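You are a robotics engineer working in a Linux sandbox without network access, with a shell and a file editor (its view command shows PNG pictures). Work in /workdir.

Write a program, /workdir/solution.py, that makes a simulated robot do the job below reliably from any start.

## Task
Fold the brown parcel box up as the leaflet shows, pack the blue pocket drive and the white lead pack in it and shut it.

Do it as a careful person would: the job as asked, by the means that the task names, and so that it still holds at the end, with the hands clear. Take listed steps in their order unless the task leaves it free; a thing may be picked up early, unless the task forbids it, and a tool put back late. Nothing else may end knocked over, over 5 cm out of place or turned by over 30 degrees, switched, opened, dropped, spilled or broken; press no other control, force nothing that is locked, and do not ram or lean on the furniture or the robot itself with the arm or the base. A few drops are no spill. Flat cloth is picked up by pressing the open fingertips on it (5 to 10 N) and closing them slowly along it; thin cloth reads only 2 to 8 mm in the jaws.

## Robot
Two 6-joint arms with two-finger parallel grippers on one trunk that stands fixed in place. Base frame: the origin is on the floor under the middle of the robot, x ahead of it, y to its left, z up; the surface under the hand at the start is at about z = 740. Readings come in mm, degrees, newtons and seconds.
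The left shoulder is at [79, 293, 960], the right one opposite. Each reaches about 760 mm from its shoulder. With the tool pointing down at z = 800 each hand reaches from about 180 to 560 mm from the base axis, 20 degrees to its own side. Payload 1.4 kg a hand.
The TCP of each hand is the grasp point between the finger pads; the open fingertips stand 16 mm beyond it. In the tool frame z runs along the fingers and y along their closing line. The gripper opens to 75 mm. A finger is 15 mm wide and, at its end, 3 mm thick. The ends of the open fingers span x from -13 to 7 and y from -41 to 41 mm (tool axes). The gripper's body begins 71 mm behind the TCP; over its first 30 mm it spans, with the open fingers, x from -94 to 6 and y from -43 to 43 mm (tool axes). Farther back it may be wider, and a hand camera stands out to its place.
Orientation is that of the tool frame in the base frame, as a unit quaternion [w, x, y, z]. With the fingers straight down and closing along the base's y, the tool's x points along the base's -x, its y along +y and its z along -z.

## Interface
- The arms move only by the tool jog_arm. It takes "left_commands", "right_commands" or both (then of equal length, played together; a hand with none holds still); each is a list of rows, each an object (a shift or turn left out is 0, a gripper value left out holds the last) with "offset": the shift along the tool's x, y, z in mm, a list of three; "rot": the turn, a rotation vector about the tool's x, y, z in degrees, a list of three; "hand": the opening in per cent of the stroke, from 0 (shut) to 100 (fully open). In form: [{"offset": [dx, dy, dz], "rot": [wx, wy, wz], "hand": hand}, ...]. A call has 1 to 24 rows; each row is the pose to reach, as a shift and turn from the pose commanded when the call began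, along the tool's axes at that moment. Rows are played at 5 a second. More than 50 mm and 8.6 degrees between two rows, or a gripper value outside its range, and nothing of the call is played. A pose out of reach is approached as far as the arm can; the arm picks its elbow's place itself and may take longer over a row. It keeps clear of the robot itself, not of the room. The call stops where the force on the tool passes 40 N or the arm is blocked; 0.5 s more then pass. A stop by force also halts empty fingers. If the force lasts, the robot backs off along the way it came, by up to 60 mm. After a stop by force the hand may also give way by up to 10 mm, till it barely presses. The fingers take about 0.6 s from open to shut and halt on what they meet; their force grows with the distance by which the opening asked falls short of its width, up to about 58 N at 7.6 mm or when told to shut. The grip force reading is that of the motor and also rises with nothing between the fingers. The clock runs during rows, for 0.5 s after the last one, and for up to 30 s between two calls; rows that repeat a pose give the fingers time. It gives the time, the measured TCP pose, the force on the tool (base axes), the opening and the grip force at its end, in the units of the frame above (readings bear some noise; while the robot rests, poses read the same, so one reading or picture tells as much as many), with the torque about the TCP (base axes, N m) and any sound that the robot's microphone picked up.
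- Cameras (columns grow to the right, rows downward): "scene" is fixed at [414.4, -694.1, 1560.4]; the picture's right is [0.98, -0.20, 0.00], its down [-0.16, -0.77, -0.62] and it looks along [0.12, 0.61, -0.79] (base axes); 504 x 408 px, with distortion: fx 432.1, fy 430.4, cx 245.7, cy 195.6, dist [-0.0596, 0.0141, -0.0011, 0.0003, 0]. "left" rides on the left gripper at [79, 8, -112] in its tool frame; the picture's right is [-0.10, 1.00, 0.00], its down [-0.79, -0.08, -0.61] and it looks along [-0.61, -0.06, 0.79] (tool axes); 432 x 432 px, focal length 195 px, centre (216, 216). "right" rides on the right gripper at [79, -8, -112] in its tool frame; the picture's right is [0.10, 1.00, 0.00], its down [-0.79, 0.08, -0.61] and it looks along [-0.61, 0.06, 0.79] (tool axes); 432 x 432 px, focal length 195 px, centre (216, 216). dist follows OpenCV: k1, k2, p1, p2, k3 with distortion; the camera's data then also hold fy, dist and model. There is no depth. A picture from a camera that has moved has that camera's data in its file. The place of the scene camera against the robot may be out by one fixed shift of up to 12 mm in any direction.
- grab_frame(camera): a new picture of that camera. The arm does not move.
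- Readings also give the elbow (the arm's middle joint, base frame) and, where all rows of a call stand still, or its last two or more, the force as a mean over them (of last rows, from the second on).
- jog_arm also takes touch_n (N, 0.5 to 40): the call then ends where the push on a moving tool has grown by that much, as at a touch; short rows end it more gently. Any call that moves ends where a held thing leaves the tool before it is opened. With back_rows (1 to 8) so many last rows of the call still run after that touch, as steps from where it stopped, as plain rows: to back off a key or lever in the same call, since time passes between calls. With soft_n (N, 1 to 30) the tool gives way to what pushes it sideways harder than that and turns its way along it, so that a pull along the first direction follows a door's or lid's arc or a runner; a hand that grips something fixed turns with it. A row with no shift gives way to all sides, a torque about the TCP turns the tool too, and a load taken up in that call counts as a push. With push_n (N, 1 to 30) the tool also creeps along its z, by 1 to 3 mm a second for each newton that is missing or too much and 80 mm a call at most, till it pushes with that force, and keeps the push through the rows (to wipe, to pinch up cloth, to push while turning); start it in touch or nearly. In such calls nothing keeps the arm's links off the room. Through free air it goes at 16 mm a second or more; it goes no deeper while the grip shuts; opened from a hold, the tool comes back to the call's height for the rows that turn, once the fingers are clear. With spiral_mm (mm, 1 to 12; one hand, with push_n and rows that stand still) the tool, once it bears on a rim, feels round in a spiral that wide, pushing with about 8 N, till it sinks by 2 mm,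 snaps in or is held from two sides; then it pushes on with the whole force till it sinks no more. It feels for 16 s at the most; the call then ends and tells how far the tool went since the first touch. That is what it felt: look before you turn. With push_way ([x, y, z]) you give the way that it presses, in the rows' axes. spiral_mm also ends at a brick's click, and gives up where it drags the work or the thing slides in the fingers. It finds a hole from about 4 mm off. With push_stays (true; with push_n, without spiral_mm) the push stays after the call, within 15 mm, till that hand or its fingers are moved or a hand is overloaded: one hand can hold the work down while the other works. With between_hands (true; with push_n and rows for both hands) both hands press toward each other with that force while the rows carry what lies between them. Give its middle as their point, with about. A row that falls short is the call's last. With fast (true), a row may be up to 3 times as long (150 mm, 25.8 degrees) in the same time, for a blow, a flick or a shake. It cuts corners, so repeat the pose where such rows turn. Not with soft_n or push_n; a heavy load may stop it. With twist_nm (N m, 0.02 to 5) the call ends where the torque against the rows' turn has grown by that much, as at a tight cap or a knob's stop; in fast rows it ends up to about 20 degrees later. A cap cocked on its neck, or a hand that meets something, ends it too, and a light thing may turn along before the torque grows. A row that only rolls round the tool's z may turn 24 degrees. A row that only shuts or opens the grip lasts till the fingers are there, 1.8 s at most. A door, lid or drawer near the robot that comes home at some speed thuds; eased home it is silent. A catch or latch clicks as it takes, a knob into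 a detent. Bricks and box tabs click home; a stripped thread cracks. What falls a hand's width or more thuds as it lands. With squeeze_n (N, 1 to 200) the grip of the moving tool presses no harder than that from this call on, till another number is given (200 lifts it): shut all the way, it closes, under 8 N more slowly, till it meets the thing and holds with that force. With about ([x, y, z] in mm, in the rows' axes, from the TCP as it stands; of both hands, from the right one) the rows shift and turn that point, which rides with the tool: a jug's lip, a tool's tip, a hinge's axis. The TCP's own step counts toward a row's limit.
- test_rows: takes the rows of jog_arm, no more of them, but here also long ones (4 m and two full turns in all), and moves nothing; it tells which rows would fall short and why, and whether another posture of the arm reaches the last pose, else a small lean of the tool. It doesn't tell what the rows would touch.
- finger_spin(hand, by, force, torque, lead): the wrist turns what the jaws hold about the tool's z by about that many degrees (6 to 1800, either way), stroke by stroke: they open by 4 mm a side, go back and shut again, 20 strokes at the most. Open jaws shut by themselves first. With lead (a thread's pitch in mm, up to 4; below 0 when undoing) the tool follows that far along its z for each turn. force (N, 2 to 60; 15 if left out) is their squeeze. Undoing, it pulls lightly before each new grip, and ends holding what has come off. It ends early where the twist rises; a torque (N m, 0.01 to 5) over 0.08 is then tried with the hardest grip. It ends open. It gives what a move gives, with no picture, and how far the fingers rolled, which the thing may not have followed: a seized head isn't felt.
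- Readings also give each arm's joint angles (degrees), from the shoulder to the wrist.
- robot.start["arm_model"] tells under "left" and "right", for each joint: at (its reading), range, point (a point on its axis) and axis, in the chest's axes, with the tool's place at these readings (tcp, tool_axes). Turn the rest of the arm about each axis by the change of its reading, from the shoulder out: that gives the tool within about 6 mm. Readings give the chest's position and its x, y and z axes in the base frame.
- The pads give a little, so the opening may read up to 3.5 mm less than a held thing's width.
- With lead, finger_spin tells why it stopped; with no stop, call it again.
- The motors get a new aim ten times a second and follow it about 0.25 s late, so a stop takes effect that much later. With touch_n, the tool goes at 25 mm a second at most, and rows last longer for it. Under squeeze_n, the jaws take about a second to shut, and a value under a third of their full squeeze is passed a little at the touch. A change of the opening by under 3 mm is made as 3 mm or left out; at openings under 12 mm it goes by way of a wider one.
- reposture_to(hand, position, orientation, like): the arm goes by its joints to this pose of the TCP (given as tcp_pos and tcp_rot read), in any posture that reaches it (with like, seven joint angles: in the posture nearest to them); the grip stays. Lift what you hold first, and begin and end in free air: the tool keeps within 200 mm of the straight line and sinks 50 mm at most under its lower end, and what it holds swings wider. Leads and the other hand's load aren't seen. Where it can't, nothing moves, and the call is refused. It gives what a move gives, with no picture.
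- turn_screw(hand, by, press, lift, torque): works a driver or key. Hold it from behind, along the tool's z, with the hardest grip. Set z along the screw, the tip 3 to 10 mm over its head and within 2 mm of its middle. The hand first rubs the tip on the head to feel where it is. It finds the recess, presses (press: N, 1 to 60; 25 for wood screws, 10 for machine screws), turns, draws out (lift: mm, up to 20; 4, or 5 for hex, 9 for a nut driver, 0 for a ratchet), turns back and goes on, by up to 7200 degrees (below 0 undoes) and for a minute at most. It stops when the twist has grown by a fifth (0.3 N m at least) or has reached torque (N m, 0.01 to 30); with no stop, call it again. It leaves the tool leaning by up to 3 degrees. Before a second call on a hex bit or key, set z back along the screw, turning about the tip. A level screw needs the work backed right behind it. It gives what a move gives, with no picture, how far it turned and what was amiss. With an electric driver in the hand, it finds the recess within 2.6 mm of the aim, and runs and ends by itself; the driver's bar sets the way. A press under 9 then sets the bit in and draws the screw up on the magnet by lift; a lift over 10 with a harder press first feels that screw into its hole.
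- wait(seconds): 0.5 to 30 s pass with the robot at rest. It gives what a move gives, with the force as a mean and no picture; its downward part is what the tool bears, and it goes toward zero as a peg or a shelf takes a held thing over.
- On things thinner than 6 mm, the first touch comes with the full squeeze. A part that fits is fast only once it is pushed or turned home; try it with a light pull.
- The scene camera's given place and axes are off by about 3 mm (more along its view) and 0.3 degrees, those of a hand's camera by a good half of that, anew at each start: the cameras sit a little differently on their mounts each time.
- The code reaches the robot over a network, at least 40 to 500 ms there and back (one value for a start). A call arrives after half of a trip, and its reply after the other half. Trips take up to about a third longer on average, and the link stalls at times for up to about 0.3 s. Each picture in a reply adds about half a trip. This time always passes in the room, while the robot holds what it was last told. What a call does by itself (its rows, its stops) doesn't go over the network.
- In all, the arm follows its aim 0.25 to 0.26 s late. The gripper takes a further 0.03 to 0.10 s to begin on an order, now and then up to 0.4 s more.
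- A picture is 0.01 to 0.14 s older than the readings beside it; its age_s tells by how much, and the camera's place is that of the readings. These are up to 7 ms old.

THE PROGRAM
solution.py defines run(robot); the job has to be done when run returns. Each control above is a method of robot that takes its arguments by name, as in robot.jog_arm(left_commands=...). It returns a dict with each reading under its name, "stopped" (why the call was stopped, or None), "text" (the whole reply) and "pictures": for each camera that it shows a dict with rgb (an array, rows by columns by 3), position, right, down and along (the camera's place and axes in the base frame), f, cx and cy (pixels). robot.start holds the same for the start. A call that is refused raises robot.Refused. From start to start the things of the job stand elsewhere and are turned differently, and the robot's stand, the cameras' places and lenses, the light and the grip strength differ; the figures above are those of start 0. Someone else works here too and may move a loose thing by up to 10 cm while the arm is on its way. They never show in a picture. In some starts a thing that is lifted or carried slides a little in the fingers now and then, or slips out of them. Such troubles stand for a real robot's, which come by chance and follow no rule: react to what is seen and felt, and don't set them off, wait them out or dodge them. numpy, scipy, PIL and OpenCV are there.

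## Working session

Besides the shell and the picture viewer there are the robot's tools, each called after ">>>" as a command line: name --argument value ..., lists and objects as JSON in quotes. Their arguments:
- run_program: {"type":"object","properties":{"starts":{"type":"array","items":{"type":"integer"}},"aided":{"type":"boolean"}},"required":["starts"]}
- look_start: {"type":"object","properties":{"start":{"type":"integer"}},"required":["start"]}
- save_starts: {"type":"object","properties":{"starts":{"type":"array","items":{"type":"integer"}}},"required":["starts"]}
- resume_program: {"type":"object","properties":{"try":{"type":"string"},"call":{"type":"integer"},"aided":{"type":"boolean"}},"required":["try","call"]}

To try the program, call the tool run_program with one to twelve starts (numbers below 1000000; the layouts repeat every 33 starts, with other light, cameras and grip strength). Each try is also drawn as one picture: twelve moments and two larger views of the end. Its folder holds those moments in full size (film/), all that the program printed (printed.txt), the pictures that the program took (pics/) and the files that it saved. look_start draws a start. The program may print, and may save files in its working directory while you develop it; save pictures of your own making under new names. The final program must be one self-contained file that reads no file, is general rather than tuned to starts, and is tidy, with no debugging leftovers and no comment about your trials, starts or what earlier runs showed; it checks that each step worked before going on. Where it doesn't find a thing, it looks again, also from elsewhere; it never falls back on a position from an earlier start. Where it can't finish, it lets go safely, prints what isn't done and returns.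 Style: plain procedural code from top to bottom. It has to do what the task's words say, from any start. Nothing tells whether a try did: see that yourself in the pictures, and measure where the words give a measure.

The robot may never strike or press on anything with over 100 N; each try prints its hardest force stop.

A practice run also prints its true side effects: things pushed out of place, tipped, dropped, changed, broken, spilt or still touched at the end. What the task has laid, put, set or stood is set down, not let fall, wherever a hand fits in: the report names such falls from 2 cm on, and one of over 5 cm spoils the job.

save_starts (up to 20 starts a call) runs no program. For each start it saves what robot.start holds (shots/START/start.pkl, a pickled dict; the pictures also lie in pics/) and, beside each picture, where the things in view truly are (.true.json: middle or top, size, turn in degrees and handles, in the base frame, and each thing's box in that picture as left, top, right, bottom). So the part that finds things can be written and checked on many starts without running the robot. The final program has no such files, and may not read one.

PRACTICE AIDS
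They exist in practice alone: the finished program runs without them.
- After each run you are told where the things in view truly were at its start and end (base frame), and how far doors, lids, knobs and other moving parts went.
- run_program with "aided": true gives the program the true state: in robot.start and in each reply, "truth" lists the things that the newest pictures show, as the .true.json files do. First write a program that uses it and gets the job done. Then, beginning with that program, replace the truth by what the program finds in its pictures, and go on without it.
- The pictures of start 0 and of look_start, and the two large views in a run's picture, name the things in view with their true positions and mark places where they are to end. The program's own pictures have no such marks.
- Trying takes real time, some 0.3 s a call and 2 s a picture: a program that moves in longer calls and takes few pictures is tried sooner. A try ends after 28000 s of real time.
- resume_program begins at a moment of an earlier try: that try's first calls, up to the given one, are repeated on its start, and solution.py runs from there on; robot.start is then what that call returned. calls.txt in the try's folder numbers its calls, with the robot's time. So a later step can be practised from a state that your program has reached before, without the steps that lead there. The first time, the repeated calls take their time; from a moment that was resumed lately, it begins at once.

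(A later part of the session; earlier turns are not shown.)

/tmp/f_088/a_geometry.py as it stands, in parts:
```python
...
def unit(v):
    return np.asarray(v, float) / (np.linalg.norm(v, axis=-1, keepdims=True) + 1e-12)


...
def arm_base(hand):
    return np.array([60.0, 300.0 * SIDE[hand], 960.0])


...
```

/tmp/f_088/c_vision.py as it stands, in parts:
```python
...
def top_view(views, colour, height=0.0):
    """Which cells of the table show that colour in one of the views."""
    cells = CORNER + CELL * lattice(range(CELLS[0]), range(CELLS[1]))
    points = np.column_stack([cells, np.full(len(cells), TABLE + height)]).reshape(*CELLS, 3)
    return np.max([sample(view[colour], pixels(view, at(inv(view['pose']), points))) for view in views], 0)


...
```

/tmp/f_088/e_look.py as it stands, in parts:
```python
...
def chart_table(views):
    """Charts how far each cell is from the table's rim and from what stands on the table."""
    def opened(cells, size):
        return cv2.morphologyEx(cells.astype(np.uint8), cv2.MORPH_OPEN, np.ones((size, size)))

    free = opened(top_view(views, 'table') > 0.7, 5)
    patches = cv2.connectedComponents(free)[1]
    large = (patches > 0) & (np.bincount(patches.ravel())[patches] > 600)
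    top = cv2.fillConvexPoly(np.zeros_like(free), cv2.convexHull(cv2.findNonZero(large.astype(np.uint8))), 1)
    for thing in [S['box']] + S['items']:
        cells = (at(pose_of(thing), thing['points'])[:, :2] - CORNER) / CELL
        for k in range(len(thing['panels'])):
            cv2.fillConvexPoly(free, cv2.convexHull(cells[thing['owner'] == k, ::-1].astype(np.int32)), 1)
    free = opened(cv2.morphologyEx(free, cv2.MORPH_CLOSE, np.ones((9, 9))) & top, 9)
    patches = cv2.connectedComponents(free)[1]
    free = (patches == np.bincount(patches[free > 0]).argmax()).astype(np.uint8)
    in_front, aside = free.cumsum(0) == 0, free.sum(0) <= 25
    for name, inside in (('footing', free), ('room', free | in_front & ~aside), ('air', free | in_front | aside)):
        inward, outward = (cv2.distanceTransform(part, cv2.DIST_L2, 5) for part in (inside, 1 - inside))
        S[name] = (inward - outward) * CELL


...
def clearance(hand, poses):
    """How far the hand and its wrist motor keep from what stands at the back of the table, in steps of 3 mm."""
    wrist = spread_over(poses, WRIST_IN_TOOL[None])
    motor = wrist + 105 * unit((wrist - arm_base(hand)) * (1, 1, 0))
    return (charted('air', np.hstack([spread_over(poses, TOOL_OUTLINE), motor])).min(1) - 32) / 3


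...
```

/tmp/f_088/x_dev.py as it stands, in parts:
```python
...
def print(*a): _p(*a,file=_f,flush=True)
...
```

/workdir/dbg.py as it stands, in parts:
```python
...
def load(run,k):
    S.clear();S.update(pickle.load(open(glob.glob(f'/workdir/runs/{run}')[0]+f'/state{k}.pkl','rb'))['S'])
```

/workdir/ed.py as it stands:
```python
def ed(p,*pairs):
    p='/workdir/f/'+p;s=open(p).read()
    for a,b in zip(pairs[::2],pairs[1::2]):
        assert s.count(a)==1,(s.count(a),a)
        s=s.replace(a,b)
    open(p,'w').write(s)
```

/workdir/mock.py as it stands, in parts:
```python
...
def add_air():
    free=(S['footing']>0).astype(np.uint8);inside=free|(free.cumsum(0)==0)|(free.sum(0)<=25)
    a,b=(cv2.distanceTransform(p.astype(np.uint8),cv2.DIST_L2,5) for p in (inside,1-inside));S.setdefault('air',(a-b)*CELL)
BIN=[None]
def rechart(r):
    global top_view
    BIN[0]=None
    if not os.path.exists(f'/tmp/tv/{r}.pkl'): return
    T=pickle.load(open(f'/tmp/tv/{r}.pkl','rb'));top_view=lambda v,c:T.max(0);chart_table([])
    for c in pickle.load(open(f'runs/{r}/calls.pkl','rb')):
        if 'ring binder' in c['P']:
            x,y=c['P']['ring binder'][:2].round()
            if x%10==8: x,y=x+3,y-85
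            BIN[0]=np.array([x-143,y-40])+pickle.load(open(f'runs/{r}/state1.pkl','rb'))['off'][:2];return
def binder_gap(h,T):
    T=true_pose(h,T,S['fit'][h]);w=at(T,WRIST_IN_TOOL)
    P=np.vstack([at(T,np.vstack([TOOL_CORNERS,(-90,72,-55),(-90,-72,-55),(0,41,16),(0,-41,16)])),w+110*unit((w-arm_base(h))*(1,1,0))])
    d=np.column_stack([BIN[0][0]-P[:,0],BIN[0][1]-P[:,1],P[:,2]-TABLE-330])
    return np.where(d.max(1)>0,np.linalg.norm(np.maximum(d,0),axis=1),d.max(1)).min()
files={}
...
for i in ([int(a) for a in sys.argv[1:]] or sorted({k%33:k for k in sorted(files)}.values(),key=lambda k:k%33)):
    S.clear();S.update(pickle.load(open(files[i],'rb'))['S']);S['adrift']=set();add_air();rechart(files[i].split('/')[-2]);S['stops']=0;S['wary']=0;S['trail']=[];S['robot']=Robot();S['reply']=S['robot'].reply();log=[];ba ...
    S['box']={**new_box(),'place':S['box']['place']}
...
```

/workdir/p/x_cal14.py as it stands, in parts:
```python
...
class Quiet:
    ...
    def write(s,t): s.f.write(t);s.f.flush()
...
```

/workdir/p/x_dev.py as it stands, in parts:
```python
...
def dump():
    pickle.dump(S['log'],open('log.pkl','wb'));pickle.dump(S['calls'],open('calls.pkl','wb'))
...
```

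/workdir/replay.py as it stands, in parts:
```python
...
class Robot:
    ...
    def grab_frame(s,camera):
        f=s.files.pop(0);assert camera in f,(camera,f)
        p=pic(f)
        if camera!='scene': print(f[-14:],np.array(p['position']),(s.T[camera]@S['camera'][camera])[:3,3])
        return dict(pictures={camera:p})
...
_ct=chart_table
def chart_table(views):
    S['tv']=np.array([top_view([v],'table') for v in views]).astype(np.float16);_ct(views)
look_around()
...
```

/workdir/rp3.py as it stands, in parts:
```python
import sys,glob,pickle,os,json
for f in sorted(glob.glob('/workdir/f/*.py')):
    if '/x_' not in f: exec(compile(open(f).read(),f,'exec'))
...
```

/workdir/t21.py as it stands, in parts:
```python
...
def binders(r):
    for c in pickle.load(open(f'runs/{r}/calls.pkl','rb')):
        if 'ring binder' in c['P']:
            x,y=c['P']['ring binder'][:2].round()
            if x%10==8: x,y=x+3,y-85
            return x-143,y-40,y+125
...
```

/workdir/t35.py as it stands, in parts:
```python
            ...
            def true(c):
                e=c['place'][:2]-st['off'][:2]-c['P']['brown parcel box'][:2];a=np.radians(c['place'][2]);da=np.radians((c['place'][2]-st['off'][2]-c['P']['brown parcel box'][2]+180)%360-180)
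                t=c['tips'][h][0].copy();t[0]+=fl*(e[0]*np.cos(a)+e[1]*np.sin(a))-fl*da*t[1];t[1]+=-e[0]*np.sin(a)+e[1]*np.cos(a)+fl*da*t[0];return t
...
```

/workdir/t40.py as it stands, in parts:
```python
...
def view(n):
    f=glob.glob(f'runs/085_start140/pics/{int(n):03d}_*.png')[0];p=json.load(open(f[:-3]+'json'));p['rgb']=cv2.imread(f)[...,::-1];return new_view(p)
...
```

View /workdir/runs/088_start153/film/04_197s.png

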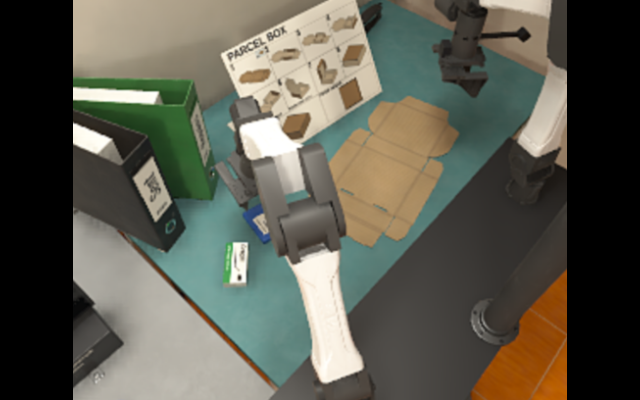

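```bash
cd /workdir; python3 - <<'E'
import pickle,numpy as np,cv2
S=pickle.load(open('/tmp/rp_153.pkl','rb'))['S'];tv=S['tv'].astype(np.float32)
x0,x1,y0,y1=(520-60)//4,(760-60)//4,(60+840)//4,(340+840)//4
ims=[]
for k,t in enumerate(tv):
    im=cv2.resize((t[x0:x1,y0:y1]*255).astype(np.uint8),None,fx=3,fy=3,interpolation=0);im=cv2.cvtColor(im,cv2.COLOR_GRAY2BGR)
    cv2.rectangle(im,(int((135-60)*.75),int((588-520)*.75)),(int((300-60)*.75),400),(0,0,255));cv2.putText(im,str(k),(2,15),0,.5,(0,255,255));ims.append(cv2.copyMakeBorder(im,1,1,1,1,0,value=(255,0,0)))
print(len(ims))
cv2.imwrite('v/a.png',np.vstack([np.hstack(ims[i:i+7]) for i in (0,7,14)]))
E
ls /tmp/tv | tr '\n' ' '; grep -n "clearance\|sidestep" f/*.py | grep -v x_
```

```text
21
073_start33.pkl 073_start34.pkl 073_start35.pkl 073_start41.pkl 073_start49.pkl 073_start53.pkl 073_start55.pkl 073_start58.pkl 074_start33.pkl 074_start37.pkl 074_start38.pkl 074_start39.pkl 074_start40.pkl 074_start41.pkl 074_start42.pkl 074_start43.pkl 074_start44.pkl 074_start45.pkl 074_start53.pkl 074_start55.pkl 075_start37.pkl 075_start47.pkl 075_start48.pkl 075_start50.pkl 075_start51.pkl 075_start52.pkl 075_start54.pkl 075_start55.pkl 075_start56.pkl 075_start57.pkl 075_start59.pkl 076_start34.pkl 076_start46.pkl 076_start47.pkl 076_start49.pkl 076_start50.pkl 076_start54.pkl 076_start60.pkl 076_start61.pkl 076_start62.pkl 076_start63.pkl 076_start64.pkl 076_start65.pkl 077_start34.pkl 077_start36.pkl 077_start40.pkl 077_start41.pkl 077_start45.pkl f/d_motion.py:102:        first, last = clearance(hand, np.array(ends))
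f/d_motion.py:105:            T[:3, 3] += sidestep(hand, T, min(first + 4 * k, last + 4 * (n - 1 - k), 4))
f/e_look.py:22:    margins = np.minimum(reach_margin(hand, poses), clearance(hand, poses) + 3)
f/e_look.py:234:def clearance(hand, poses):
f/e_look.py:241:def sidestep(hand, T, wanted):
f/e_look.py:242:    """The least shift, back or sideways, that gives the hand that clearance."""
f/e_look.py:246:    return shifts[(np.linalg.norm(shifts, axis=1) + 12 * np.maximum(wanted - clearance(hand, poses), 0)).argmin()]
f/f_place.py:85:        return min(reach_margin(hand, poses).min(), 6, trailing + 25, (clearance(hand, poses).min() + leeway) / 6,
f/h_items.py:17:                margin = min(reach_margin(hand, poses).min(), clearance(hand, poses).min() + 2, room)
f/h_items.py:108:    first, last = clearance(hand, np.array([start, goal]) @ grip['pose'])
f/h_items.py:110:        T[:3, 3] += sidestep(hand, T @ grip['pose'], min(first + 2 * k, last + 2 * (len(way) - 1 - k), 3))
f/h_items.py:155:        margins += [charted('footing', spots).min(1) / 2, clearance(hand, frames @ grip['pose'])]
```

View /workdir/v/a.png

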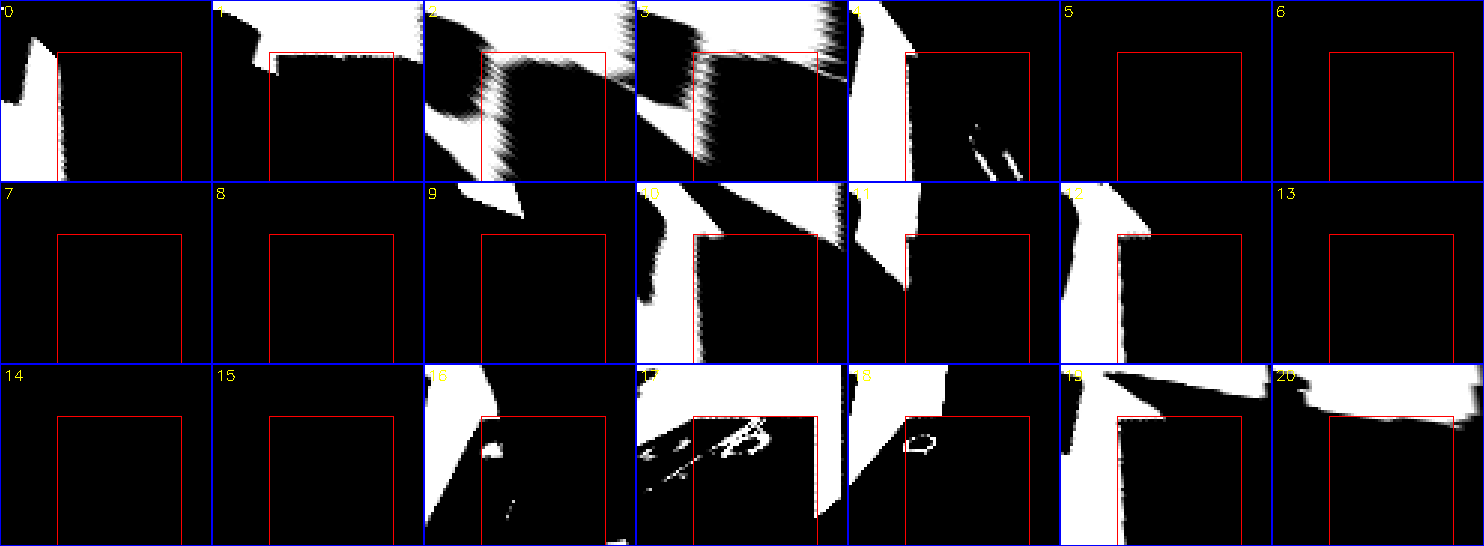

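>>> save_starts --starts '[133,144,145,146,147,148,149,150,151,152,154,155,135,140]'

```text
shots/133: start.pkl, pics/000_scene.true.json, pics/000_right.true.json, pics/000_left.true.json
shots/144: start.pkl, pics/000_scene.true.json, pics/000_right.true.json, pics/000_left.true.json
shots/145: start.pkl, pics/000_scene.true.json, pics/000_right.true.json, pics/000_left.true.json
shots/146: start.pkl, pics/000_scene.true.json, pics/000_right.true.json, pics/000_left.true.json
shots/147: start.pkl, pics/000_scene.true.json, pics/000_right.true.json, pics/000_left.true.json
shots/148: start.pkl, pics/000_scene.true.json, pics/000_right.true.json, pics/000_left.true.json
shots/149: start.pkl, pics/000_scene.true.json, pics/000_right.true.json, pics/000_left.true.json
shots/150: start.pkl, pics/000_scene.true.json, pics/000_right.true.json, pics/000_left.true.json
shots/151: start.pkl, pics/000_scene.true.json, pics/000_right.true.json, pics/000_left.true.json
shots/152: start.pkl, pics/000_scene.true.json, pics/000_right.true.json, pics/000_left.true.json
shots/154: start.pkl, pics/000_scene.true.json, pics/000_right.true.json, pics/000_left.true.json
shots/155: start.pkl, pics/000_scene.true.json, pics/000_right.true.json, pics/000_left.true.json
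shots/135: start.pkl, pics/000_scene.true.json, pics/000_right.true.json, pics/000_left.true.json
shots/140: start.pkl, pics/000_scene.true.json, pics/000_right.true.json, pics/000_left.true.json
```

```bash
cd /workdir; cat f/f_place.py; python3 - <<'E'
s=open('/workdir/replay.py').read()
s=s.replace("""    S['tv']=np.array([top_view([v],'table') for v in views]).astype(np.float16);_ct(views)""","""    S['cv']=[{a:(b.astype(np.uint8) if a=='table' else b) for a,b in v.items() if a in ('f','fy','cx','cy','dist','pose','table')} for v in views];_ct(views)""").replace("        if camera!='scene': print","        if 0: print")
open('/workdir/replay.py','w').write(s)
E
```

```text
# ---------------------------------------------------------------- where the box has to lie

def gap_to(item, points):
    """How far points in the room are from the item, seen from above."""
    return (np.abs(at(inv(pose_of(item)), points)[..., :2]) - item['half']).max(-1)


def swept_points(job):
    """Points of the box and of the hands during a job (hand: waypoints), in the box's frame."""
    points = [points_of(S['box'])]
    for path in job.values():
        for waypoint in path[::3] + path[-1:]:
            tips = [(0, s * (waypoint['jaws'] / 2 + 5), TIP) for s in MARK]
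            points.append(at(waypoint['pose'], np.vstack([TOOL_CORNERS, tips])))
    return np.vstack(points)


def path_margins(places, hand, path):
    """For each place of the box, the hand's least margin of reach along the waypoints."""
    flip = S['box']['flip']
    poses = np.array([point['pose'] for point in path[::3] + path[-1:]]) @ np.diag([1, flip, 1, 1])
    return reach_margin(hand, on_table(places, flip)[:, None] @ poses).min(1)


def headroom(places, poses):
    """For each place of the box, how well a hand that comes down to these poses passes it, in steps of 3 mm."""
    body = np.vstack([TOOL_OUTLINE, WRIST_IN_TOOL, (-45, 0, -70), (0, 35, 0), (0, -35, 0)])
    box = points_of(S['box'])
    high = spread_over(on_table(places, S['box']['flip']), np.vstack([box[box[:, 2] > 15], NONE]))
    offsets = spread_over(poses, body).reshape(-1, 1, 3) - high[:, None]
    offsets[..., 2] = np.maximum(offsets[..., 2], 0)
    return (np.linalg.norm(offsets, axis=-1).min((1, 2)) - 24) / 3


def job_margins(places, job, items, next_grips=()):
    """For each place of the box, the least margin of a job: in reach, in room, and in table under what is pressed."""
    if len(places) > 400:
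        parts = np.array_split(places, len(places) // 400 + 1)
        return np.concatenate([job_margins(part, job, items, next_grips) for part in parts])
    box = S['box']
    B = on_table(places, box['flip'])
    points = swept_points(job)
    spots = spread_over(B, points)
    pressed = [point['point'] for path in job.values() for point in path if point['push'][2] < -7]
    margins = [(charted('room', spots) + 0.3 * points[:, 2] - 6).min(1) / 3,
               (charted('footing', spread_over(B, np.array([NONE, 70 * Y]))).min(1) - 45) / 3]
    margins += [(gap_to(item, spots[:, points[:, 2] < 30]) - 8).min(1) / 3 for item in items if not item['floor']]
    margins += [np.maximum(headroom(places, pose[None]), -2) for pose in next_grips]
    if pressed:
        margins.append(charted('footing', spread_over(B, np.array(pressed))).min(1) / 3 - 2)
    margins += [path_margins(places, hand, path) for hand, path in job.items()]
    if len(job) > 1:
        margins.append(15 - np.abs(wrapped(places[:, 2] - 90 - 90 * box['flip'])))
    return np.min(margins, 0)


def place_distance(places, place):
    return np.hypot(np.linalg.norm(places[:, :2] - place[:2], axis=1), 3 * wrapped(places[:, 2] - place[2]))


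def square_places(swing):
    return lattice(range(300, 530, 8), range(-300, 110, 12), 90 + 90 * S['box']['flip'] + around(swing, 6))


def choose_home(jobs):
    """The place that best suits all the jobs for two hands; one that is clear of the items if there is such."""
    places = square_places(6)
    places = places[np.abs(places[:, 1]) < 140]
    cost = 0.012 * place_distance(places, np.array([390, -80, 90 + 90 * S['box']['flip']]))
    for items in (S['items'], []):
        margins = np.array([job_margins(places, job, items) for job in jobs])
        best = (np.minimum(margins, 5).mean(0) + np.minimum(margins.min(0), 5) - cost).argmax()
        if margins[:, best].min() > 3:
            break
    S['home'] = places[best]


def drag(options, shift, leeway):
    """Presses with the best of the options (hand, waypoint in the room) and slides what lies under the fingers."""
    def worth(option):
        hand, start = option
        trailing = (at(start['pose'], WRIST_IN_TOOL) - start['point']) @ unit(shift)
        ends = [start, beside(start, shift / 2), beside(start, shift), beside(start, 70 * Z)]
        poses = np.array([end['pose'] for end in ends])
        return min(reach_margin(hand, poses).min(), 6, trailing + 25, (clearance(hand, poses).min() + leeway) / 6,
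                   charted('footing', np.array([end['point'] for end in ends])).min() / 6,
                   headroom(S['box']['place'][None], poses)[0] + leeway - 2)

    hand, start = max(options, key=worth)
    if worth((hand, start)) < 0:
        return None
    park(other(hand))
    rise(hand, free_height())
    travel(hand, beside(start, 70 * Z))
    follow_in_room({hand: [beside(start, z * Z) for z in (10, 2)]}, 20)
    path = [beside(start, 2 * Z)] * 2 + [beside(start, shift + 2 * Z)]
    follow_in_room({hand: path}, 12, push_n=5, push_way=(start['pose'][:3, :3].T @ -Z).tolist())
    rise(hand, 70)
    return hand


def drag_blank(place):
    B, shift = pose_of(S['box']), np.array([*(place - S['box']['place'])[:2], 0])
    options = [(hand, touch(at(B, (x, y, CARD)), tool_axes(side * B[:3, 1], lean), jaws=OPEN))
               for lean in (0, 20) for x in (0, -35, 35) for y in (40, 0, 110, 190, -50)
               for hand in HANDS[::-1] for side in MARK]
    for share in (1, 0.7, 0.4):
        hand = drag(options, 1.3 * share * shift + 18 * unit(shift), 24)
        if hand:
            S['box']['place'] = S['box']['place'] + share * shift
            return hand
    raise Failed('the blank cannot be reached')


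def wall_pinches():
    """The ways to take a raised side wall: the hand, its pinch, and its open jaws round the wall."""
    options = []
    for lean, y, s, out in lattice((0, 20), (0, -25, 25), (1, -1), (1, -1)):
        angle, pinch = S['box']['angles']['side' + MARK[s]], touch((s * HALF_X, y, 27), tool_axes(out * Y, lean))
        options += [(hand, pinch, beside(pinch, (30 * s * cos(angle), 0, 0), 38)) for hand in HANDS[::-1] if angle > 40]
    return options


def in_one_go(places):
    """Whether a hand can carry the box to each place without changing its grip."""
    possible = np.zeros(len(places), bool)
    for hand, _, over in wall_pinches():
        path = [over, beside(over, 60 * Z)]
        if path_margins(S['box']['place'][None], hand, path)[0] > 1:
            possible[~possible] = path_margins(places[~possible], hand, path) > 1
    return possible


def carry_box(place):
    """Pinches a raised side wall and slides the box by it as far toward the place as the arm reaches."""
    box, options = S['box'], []
    change = np.append((place - box['place'])[:2], wrapped(place[2] - box['place'][2]))
    for share in (1, 0.7, 0.4):
        poses = on_table(box['place'] + np.outer(np.linspace(0, share, 8), change), box['flip'])
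        for hand, pinch, over in wall_pinches():
            path = [moved(B, beside(pinch, 2 * Z)) for B in poses]
            ends = [[moved(B, beside(over, z * Z)) for z in (60, 0)] for B in poses[[0, -1]]]
            margin = reach_margin(hand, np.array([point['pose'] for point in path + ends[0] + ends[1]])).min()
            options.append((min(margin, 4) + 3 * share, margin, hand, share, path, ends))
    _, margin, hand, share, path, ends = max(options, key=lambda option: option[0])
    if margin < 0:
        raise Failed('the box cannot be reached')
    park(other(hand))
    rise(hand, free_height())
    travel(hand, beside(ends[0][0], Z * (free_height() - 100)))
    follow_in_room({hand: ends[0]}, 25)
    follow_in_room({hand: [beside(path[0], -2 * Z)]}, 10, 2, squeeze_n=200)
    follow_in_room({hand: path + [beside(path[-1], -2 * Z)]}, 20)
    box['place'] = box['place'] + share * change
    follow_in_room({hand: [beside(path[-1], -2 * Z, 8), ends[1][1], ends[1][1], ends[1][0]]}, 25)
    return hand


def ready_for(jobs, spare=1.5, next_grips=()):
    """Moves the box, if need be, to where one of these jobs can be done, and gives that job's number.

    Each time that an arm has fallen short in this step, more margin is asked for."""
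    box, spare = S['box'], spare + S['wary']
    for moves in range(6):
        here = [job_margins(box['place'][None], job, S['items'], next_grips)[0] for job in jobs]
        if max(here) >= spare:
            break
        walls = max(box['angles']['side+'], box['angles']['side-']) > 40
        places = square_places(42) if walls else lattice(range(290, 530, 8), range(-340, 110, 12), box['place'][2:])
        margins = np.max([job_margins(places, job, S['items'], next_grips) for job in jobs], 0)
        worth = np.minimum(margins, spare + 4.5) + 2 * np.minimum(margins, spare + 1) + 8 * in_one_go(places)
        cost = 0.012 * place_distance(places, S['home']) + 0.006 * place_distance(places, box['place'])
        best = (worth - cost).argmax()
        if margins[best] < max(here) + 1 or moves == 5 or moves and place_distance(places, box['place'])[best] < 9:
            break
        hand = carry_box(places[best]) if walls else drag_blank(places[best])
        look_at_box({hand: 90 * outward(hand)[1]})
    if max(here) < -3:
        raise Failed('there is no place where the hands reach the box')
    return int(np.minimum(here, spare + 0.5).argmax())


def outward(hand):
    """The way from the box to that hand's side of it, in the box's frame."""
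    return Y if hand == S['back hand'] else -Y
```

```bash
cd /workdir; export OMP_NUM_THREADS=1 OPENBLAS_NUM_THREADS=1; time (ls -d runs/088_start* runs/085_start133 runs/085_start135 runs/085_start140 | xargs -n1 basename | xargs -P2 -I{} sh -c 'python3 replay.py {} 2>&1 | tail -1 | cut -c1-110'); ls /tmp/rp_*
```

```text
[ 528.3 -213.7   19. ] [array([360., 260.,  20.]), array([504., 260.,  75.])] {'left': array([ 0.4,  0.6, -0.1
[ 482.8 -209.4  170.5] [array([524.,  88., 140.]), array([708.,  36.,  40.])] {'left': array([ 0.2,  0.5,  0.1
[ 468.1 -111.1  356. ] [array([368., 304.,  65.]), array([608., 236., 130.])] {'left': array([-0.6,  0.5, -0.7
[ 485.  -170.8  180.3] [array([400., 108.,  65.]), array([592., 264., 135.])] {'left': array([-0.9,  0.9, -0.3
[506.1 -79.7 149.7] [array([464., 228.,  35.]), array([592., 200.,  40.])] {'left': array([ 0.4,  0.3, -0.5,  
[450.2 -97.8 189.6] [array([304., 212.,  70.]), array([444., 252., 160.])] {'left': array([  1.5,   0.2,  -0.3
[ 456.9 -101.9  128. ] [array([340., 192.,  45.]), array([464., 200., 100.])] {'left': array([ 0.2,  1.1, -0.2
[ 522.6 -117.   170.7] [array([568., 228., 170.]), array([684., 160., 170.])] {'left': array([-0.5,  0.2, -0.3
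[ 499.3 -126.2  203.9] [array([460., 204., 170.]), array([548., 180.,  10.])] {'left': array([ 0. ,  1. , -0.4
[ 498.9 -176.7  178.9] [array([340.,  80.,  65.]), array([544., 112., 110.])] {'left': array([-0.1,  1.1, -0.1
[395.2  30.2 153. ] [array([312., 284., 165.]), array([540., 288., 170.])] {'left': array([ 0.2,  0.7,  0.1,  
[343.9 -22.7 190. ] [array([256., 296.,  10.]), array([364., 208., 105.])] {'left': array([-0.5,  1. , -0.1, -
[ 472.5 -113.5  210.2] [array([636.,  84., 160.]), array([656., 232.,  80.])] {'left': array([ 0.4,  1.8,  0.1
[ 361.1 -197.1  191.2] [array([432., 116.,  40.]), array([572.,  40.,  75.])] {'left': array([ 0.1,  0.3,  0.1
[ 450.3 -134.8  172.9] [array([356., 200.,   0.]), array([576., 132., 175.])] {'left': array([ 0.7,  1.2, -0.1
/tmp/rp_133.pkl
/tmp/rp_135.pkl
/tmp/rp_140.pkl
/tmp/rp_144.pkl
/tmp/rp_145.pkl
/tmp/rp_146.pkl
/tmp/rp_147.pkl
/tmp/rp_148.pkl
/tmp/rp_149.pkl
/tmp/rp_150.pkl
/tmp/rp_151.pkl
/tmp/rp_152.pkl
/tmp/rp_153.pkl
/tmp/rp_154.pkl
/tmp/rp_155.pkl
real	2m40.960s
user	4m58.101s
sys	0m3.577s
```

```bash
cd /workdir; cat > rp4.py <<'E'
import sys,glob,pickle,os,json
for f in sorted(glob.glob('/workdir/f/*.py')):
    if '/x_' not in f: exec(compile(open(f).read(),f,'exec'))
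ims=[];B=int(sys.argv[1])
for f in sorted(glob.glob('/tmp/rp_*.pkl')):
    S.clear();S.update(pickle.load(open(f,'rb'))['S']);res=[]
    for b in (1,B):
        chart_table([dict(v,table=cv2.blur(v['table'].astype(np.float32),(b,b))) for v in S['cv']]);res.append((S['footing']>0,S['air']>0))
    im=np.dstack([res[0][1]*120+res[1][1]*135,res[1][0]*255,res[0][0]*255]).astype(np.uint8)
    im=cv2.resize(im,None,fx=1.5,fy=1.5,interpolation=0);cv2.putText(im,f[8:11],(5,20),0,.6,(0,255,255),2);ims.append(cv2.copyMakeBorder(im,1,1,1,1,0,value=(0,255,0)))
    c=(-100+840)//4;print(f[8:11],[60+4*r[0][:,c-30:c+30].argmax(0).mean() for r in res])
cv2.imwrite('v/a.png',np.vstack([np.hstack(ims[i:i+3]) for i in range(0,15,3)]))
E
python3 rp4.py 7
```

```text
133 [np.float64(344.0), np.float64(344.0)]
135 [np.float64(275.2), np.float64(276.0)]
140 [np.float64(237.66666666666666), np.float64(240.8)]
144 [np.float64(288.0), np.float64(288.0)]
145 [np.float64(282.0), np.float64(283.93333333333334)]
146 [np.float64(178.8), np.float64(181.6)]
147 [np.float64(241.46666666666667), np.float64(242.26666666666668)]
148 [np.float64(383.1333333333333), np.float64(383.2)]
149 [np.float64(280.0), np.float64(282.4)]
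150 [np.float64(233.73333333333332), np.float64(236.0)]
151 [np.float64(232.2), np.float64(236.06666666666666)]
152 [np.float64(181.93333333333334), np.float64(184.0)]
153 [np.float64(184.0), np.float64(185.73333333333335)]
154 [np.float64(319.6), np.float64(320.46666666666664)]
155 [np.float64(286.26666666666665), np.float64(286.4666666666667)]
```

View /workdir/v/a.png

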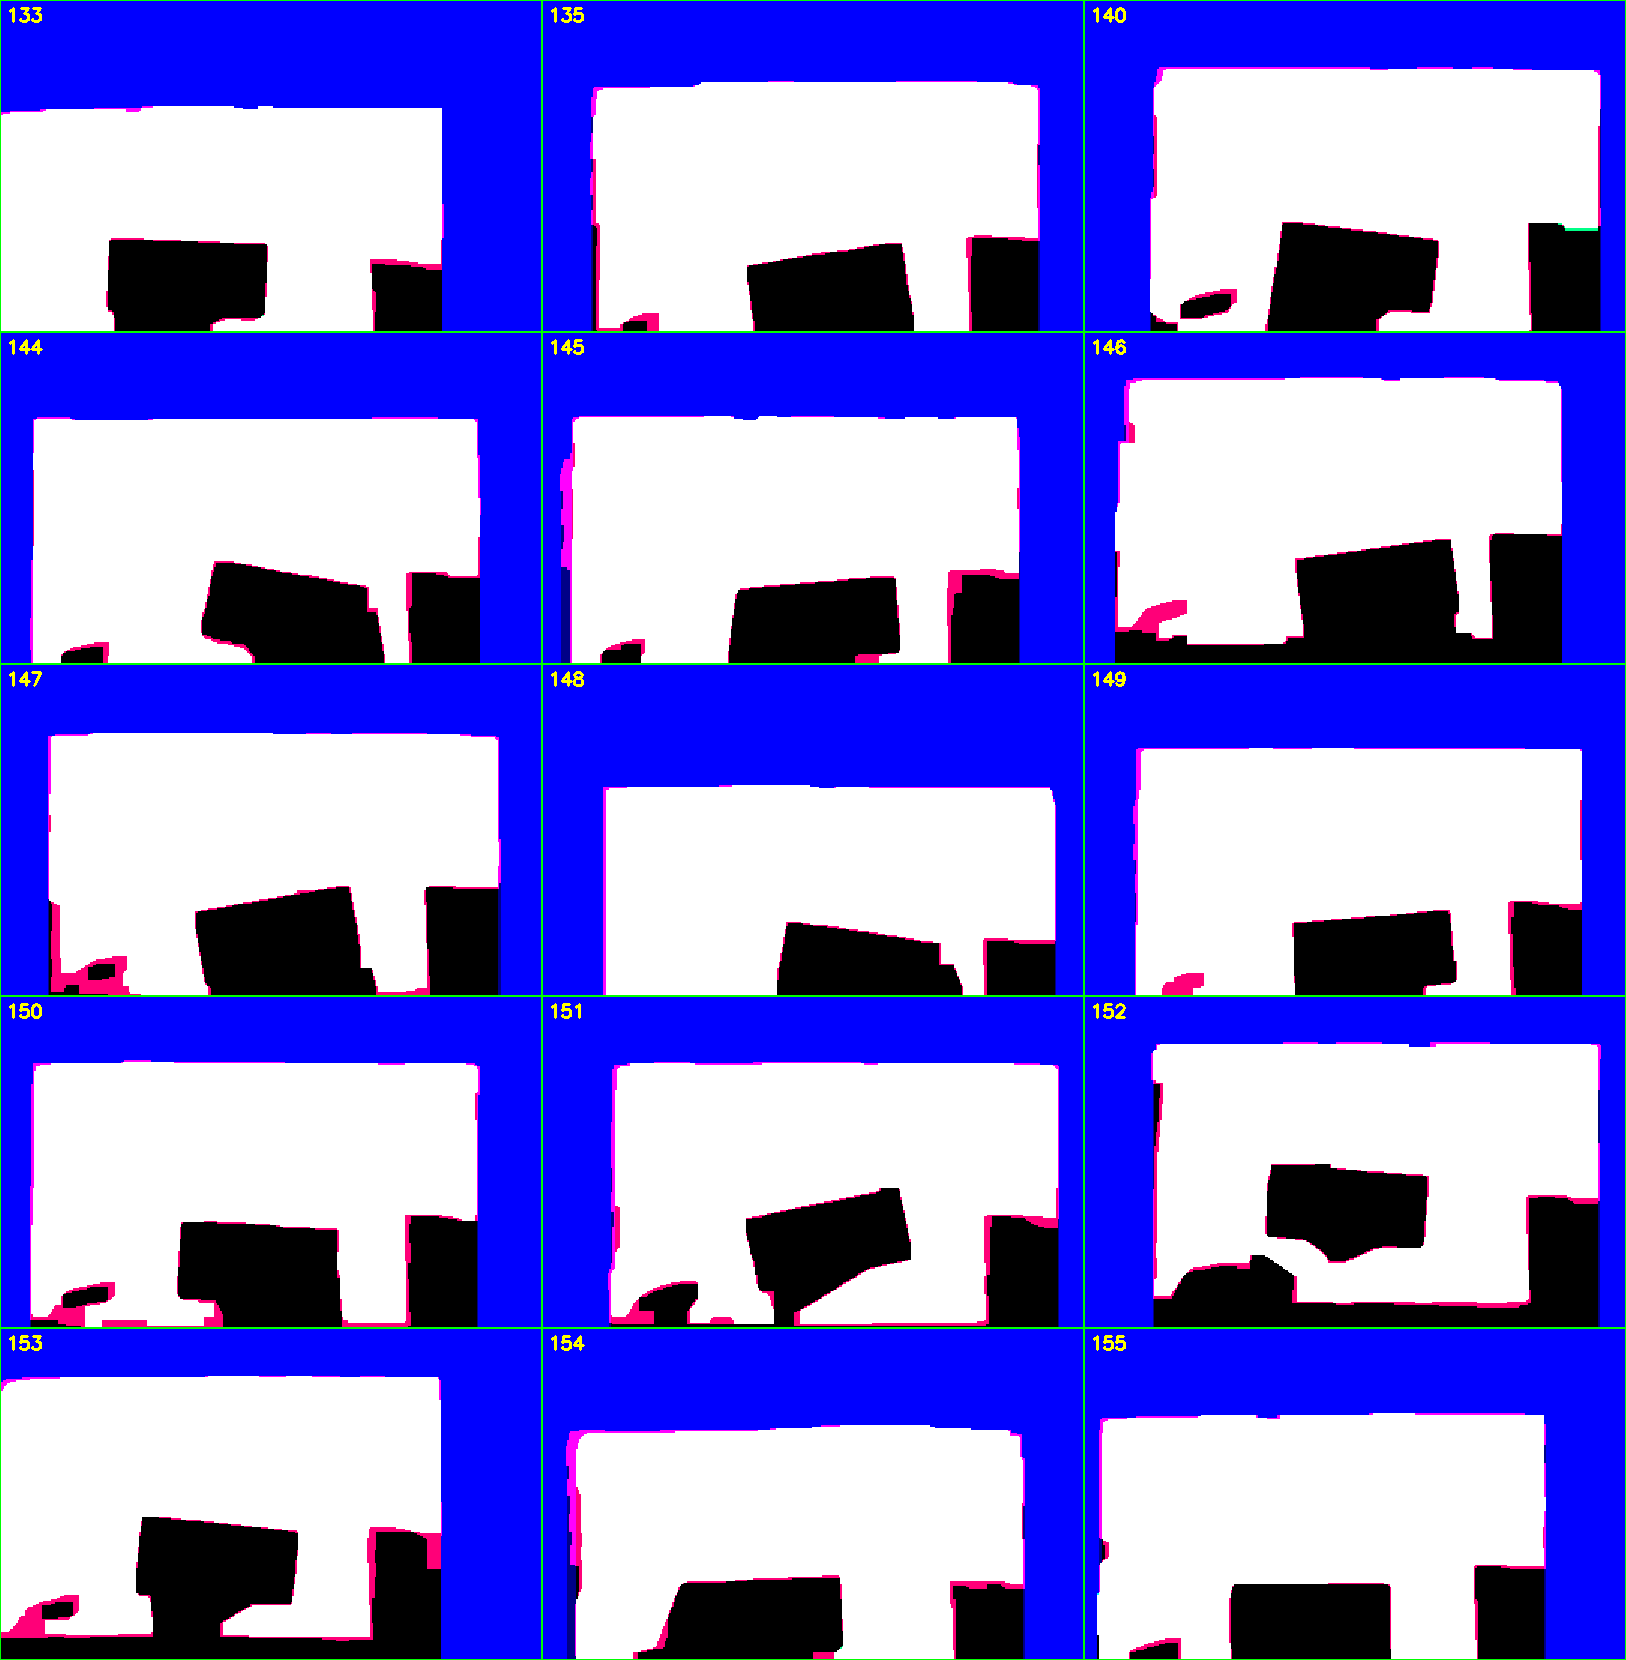

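```bash
cd /workdir; export OMP_NUM_THREADS=1 OPENBLAS_NUM_THREADS=1; PYTHONPATH=. python3 - <<'E'
from ed import ed
ed('e_look.py',"""    free = opened(top_view(views, 'table') > 0.7, 5)
""","""    # Seen from afar one pixel spans much of the table, so the rim of each view's mask does not count.
    free = opened(top_view([dict(view, table=cv2.blur(view['table'], (7, 7))) for view in views], 'table') > 0.7, 5)
""","""    motor = wrist + 105 * unit((wrist - arm_base(hand)) * (1, 1, 0))
""","""    motor = wrist + np.linspace(0, 105, 5)[:, None] * unit((wrist - arm_base(hand)) * (1, 1, 0))
""")
s=open('mock.py').read()
s=s.replace("w+110*unit((w-arm_base(h))*(1,1,0))])","w+np.linspace(0,105,8)[:,None]*unit((w-arm_base(h))*(1,1,0))])")
s=s.replace("    return np.where(d.max(1)>0,np.linalg.norm(np.maximum(d,0),axis=1),d.max(1)).min()","    g=np.where(d.max(1)>0,np.linalg.norm(np.maximum(d,0),axis=1),d.max(1));g[-8:]-=32\n    return g.min()")
s=s.replace("    global top_view\n","    global top_view\n    top_view=_tv\n").replace("BIN=[None]\n","BIN=[None];_tv=top_view\n")
s=s.replace("""    S.clear();S.update(pickle.load(open(files[i],'rb'))['S']);S['adrift']=set();add_air();rechart(files[i].split('/')[-2]);""","""    if i>=133:
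        j=max(k for k in files if k%33==i%33 and k<66);S.clear();S.update(pickle.load(open(files[j],'rb'))['S']);rechart(files[j].split('/')[-2]);top_view=_tv
        S.clear();S.update(pickle.load(open(f'/tmp/rp_{i}.pkl','rb'))['S']);chart_table([dict(v,table=v['table'].astype(np.float32)) for v in S['cv']]);print(BIN[0],end=' ')
    else:
        S.clear();S.update(pickle.load(open(files[i],'rb'))['S']);S['adrift']=set();add_air();rechart(files[i].split('/')[-2])
    """)
open('mock.py','w').write(s)
E
grep -n "ring binder" -r runs/07[5-7]*/out.txt | head -2; time (python3 mock.py 153 152 151 150 149 148 147 133 > /tmp/m1.txt 2>&1 & python3 mock.py 154 155 144 145 146 135 140 > /tmp/m2.txt 2>&1; wait); cat /tmp/m1.txt /tmp/m2.txt
```

```text
None 153 |1 move_[440 210 45] pull_[473 102 75] move_[290 210 45] home[388 -84 180] |2 |3 carry[388 -84 180] |4 |5 |6 |7 move_[425 -88 0] move_[353 -88 0] |8  t 1127 pics 94 cpu 12
None 152 |1 move_[365 375 105] home[380 84 174] |2 drag_[306 20 190] carry[364 0 162] carry[348 0 156] |3 carry[388 72 174] carry[372 48 174] carry[388 84 174] |4 |5 carry[380 84 168] |6 carry[372 0 186] |7 move_[409 0 6] move_[338 -8 6] |8  t 1219 pics 98 cpu 23
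[639. 336.] 151 |1 home[388 -84 180] |2 drag_[370 -64 153] |3 carry[388 -84 180] |4 |5 |6 |7 move_[425 -88 0] move_[353 -88 180] |8 carry[388 -84 174]  t 1063 pics 92 cpu 8
None 150 |1 move_[320 210 60] home[388 -84 180] |2 drag_[370 -112 179] carry[348 -96 174] |3 carry[388 -84 180] |4 |5 |6 |7 move_[425 -88 0] move_[353 -88 0] |8 carry[388 -84 174]  t 1081 pics 94 cpu 14
None 149 |1 home[396 -72 180] |2 drag_[386 -112 204] carry[380 -132 186] |3 |4 carry[388 -72 180] |5 |6 |7 move_[425 -76 0] move_[353 -76 0] |8  t 1054 pics 92 cpu 12
None 148 |1 move_[560 300 165] home[476 24 180] |2 drag_[450 -172 171] carry[468 -276 222] carry[452 -288 222] carry[444 -276 222] !m5 |3 carry[483 -91 197] carry[492 24 180] carry[460 24 174] carry[492 24 174] carry[460 12 186] |4 carry[468 24 180] |5 carry[516 -36 168] carry[500 -36 168] carry[492 -24 168] carry[484 -24 168] carry[516 -60 162] !m3 !m3 |6 carry[468 -24 186] |7 move_[505 -24 6] pull_[570 186 170] pull_[456 213 170] move_[434 -32 6] |8 carry[476 24 180]  t 1574 pics 111 cpu 46
[635. 287.] 147 |1 home[396 -84 180] |2 drag_[426 -112 128] |3 carry[396 -84 180] |4 |5 carry[396 -84 174] |6 |7 move_[432 -92 -6] move_[361 -84 -6] |8  t 1049 pics 92 cpu 9
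None 133 |1 move_[590 240 135] home[444 -12 180] |2 drag_[434 -184 170] carry[460 -180 138] carry[452 -192 138] carry[420 72 216] |3 carry[452 -12 180] |4 |5 carry[500 -84 162] carry[484 -72 162] |6 carry[452 -24 186] |7 move_[489 -24 6] pull_[607 96 40] move_[418 -32 6] |8 carry[444 -12 180]  t 1298 pics 101 cpu 27
rss 161
None 154 |1 home[428 -48 180] |2 drag_[394 -160 210] carry[412 36 210] carry[396 36 210] |3 carry[428 -48 180] |4 |5 carry[468 -48 168] carry[508 -48 150] |6 carry[428 -48 180] |7 pull_[534 142 160] move_[465 -52 0] pull_[539 231 80] move_[393 -52 0] |8  t 1207 pics 100 cpu 22
[685. 184.] 155 |1 home[396 -96 186] |2 drag_[378 -112 173] carry[396 -120 168] carry[372 -144 186] |3 carry[396 -96 186] |4 |5 carry[388 -96 180] |6 |7 move_[425 -100 0] pull_[471 184 175] move_[353 -100 0] |8 carry[396 -84 174]  t 1131 pics 97 cpu 18
None 144 |1 move_[440 195 60] home[396 -84 180] |2 drag_[378 -100 180] carry[396 -96 180] carry[380 -96 174] |3 carry[396 -84 180] |4 |5 |6 |7 move_[433 -88 0] pull_[476 245 135] move_[361 -88 0] |8 carry[396 -84 174]  t 1123 pics 97 cpu 18
[680. 232.] 145 |1 home[396 -84 180] |2 drag_[402 -88 150] |3 carry[396 -84 180] |4 |5 |6 |7 move_[433 -88 0] move_[361 -88 0] |8 {'BINcall:5<take:85<take:48': -6, 'BINcall:5<take:94<take:48': -6, 'BINcall:5<take:95<take:48': -6, 'BINcall:5<move_item:129<w:55': -6} t 1029 pics 91 cpu 7
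[581. 233.] 146 |1 home[388 -72 180] |2 drag_[394 -88 190] carry[364 -96 180] |3 |4 |5 |6 |7 move_[401 -100 0] move_[329 -100 0] |8 {'l:move_item:129<w:55<act:195': -2} t 1075 pics 91 cpu 10
None 135 |1 home[428 -132 6] |2 drag_[418 -172 19] carry[396 -168 6] |3 |4 |5 carry[356 -168 6] carry[412 -132 6] carry[420 -132 12] |6 carry[348 48 6] !m0 |7 carry[428 -132 6] move_[464 -124 6] carry[412 -120 6] move_[377 -120 6] |8  t 1242 pics 97 cpu 20
None 140 |1 home[388 -96 0] |2 drag_[370 -112 356] carry[348 -108 354] |3 carry[388 -96 360] |4 |5 carry[380 -120 360] carry[388 -96 366] |6 carry[340 -48 348] |7 carry[388 -96 360] move_[425 -92 0] carry[388 -96 366] move_[353 -96 6] |8  t 1171 pics 97 cpu 19
rss 176
real	2m30.575s
user	4m21.607s
sys	0m0.950s
```

```bash
cd /workdir; python3 - <<'E'
import pickle,glob,json,numpy as np
B={}
for f in sorted(glob.glob('runs/*/calls.pkl')):
    k=int(f.split('start')[1].split('/')[0])
    try: c=pickle.load(open(f,'rb'))
    except Exception: continue
    for x in c:
        if 'ring binder' in x['P']:
            B.setdefault(k%33,set()).add(tuple(x['P']['ring binder'][:2].round().astype(int).tolist()));break
for k in sorted(B): print(k,B[k])
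for k in (21,153,13,145):
    print(k,[t['centre'] for t in json.load(open(f'shots/{k}/pics/000_scene.true.json'))['things'] if t['name'] in('blue pocket drive','brown parcel box')])
E
```

```text
Traceback (most recent call last):
  File "<stdin>", line 8, in <module>
KeyError: 'P'
```

```bash
cd /workdir; python3 - <<'E'
import pickle,glob,json,numpy as np
B={}
for f in sorted(glob.glob('runs/*/calls.pkl')):
    k=int(f.split('start')[1].split('/')[0])
    try: c=pickle.load(open(f,'rb'))
    except Exception: continue
    for x in c:
        if 'ring binder' in x.get('P',{}):
            B.setdefault(k%33,set()).add(tuple(x['P']['ring binder'][:2].round().astype(int).tolist()));break
for k in sorted(B): print(k,B[k])
pickle.dump(B,open('/tmp/binders.pkl','wb'))
for k in (21,153,13,145):
    print(k,[t['centre'] for t in json.load(open(f'shots/{k}/pics/000_scene.true.json'))['things'] if t['name'] in('blue pocket drive','brown parcel box')])
E
```

```text
0 {(828, 310)}
1 {(878, 260), (881, 175)}
2 {(728, 410), (731, 325)}
3 {(828, 410)}
4 {(728, 410)}
5 {(828, 410)}
6 {(831, 275)}
7 {(828, 460)}
8 {(778, 460), (781, 375)}
9 {(728, 460)}
10 {(778, 310)}
11 {(778, 410)}
12 {(831, 275)}
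13 {(831, 275)}
14 {(731, 275), (728, 360)}
15 {(778, 410)}
16 {(931, 375)}
17 {(828, 410)}
18 {(781, 275)}
19 {(781, 375)}
20 {(728, 460), (731, 375)}
21 {(728, 260), (731, 175)}
22 {(878, 360), (881, 275)}
23 {(828, 310)}
24 {(778, 410)}
25 {(878, 310), (881, 225)}
26 {(778, 260), (781, 175)}
27 {(781, 225)}
28 {(828, 410)}
29 {(831, 225)}
30 {(728, 310)}
31 {(781, 275)}
32 {(831, 375)}
21 [[362.0, -195.0, 741.0], [573.0, 36.0, 748.0]]
153 [[362.0, -195.0, 741.0], [573.0, 36.0, 748.0]]
13 [[508.0, -79.0, 741.0], [599.0, 201.0, 748.0]]
145 [[508.0, -79.0, 741.0], [599.0, 201.0, 748.0]]
```

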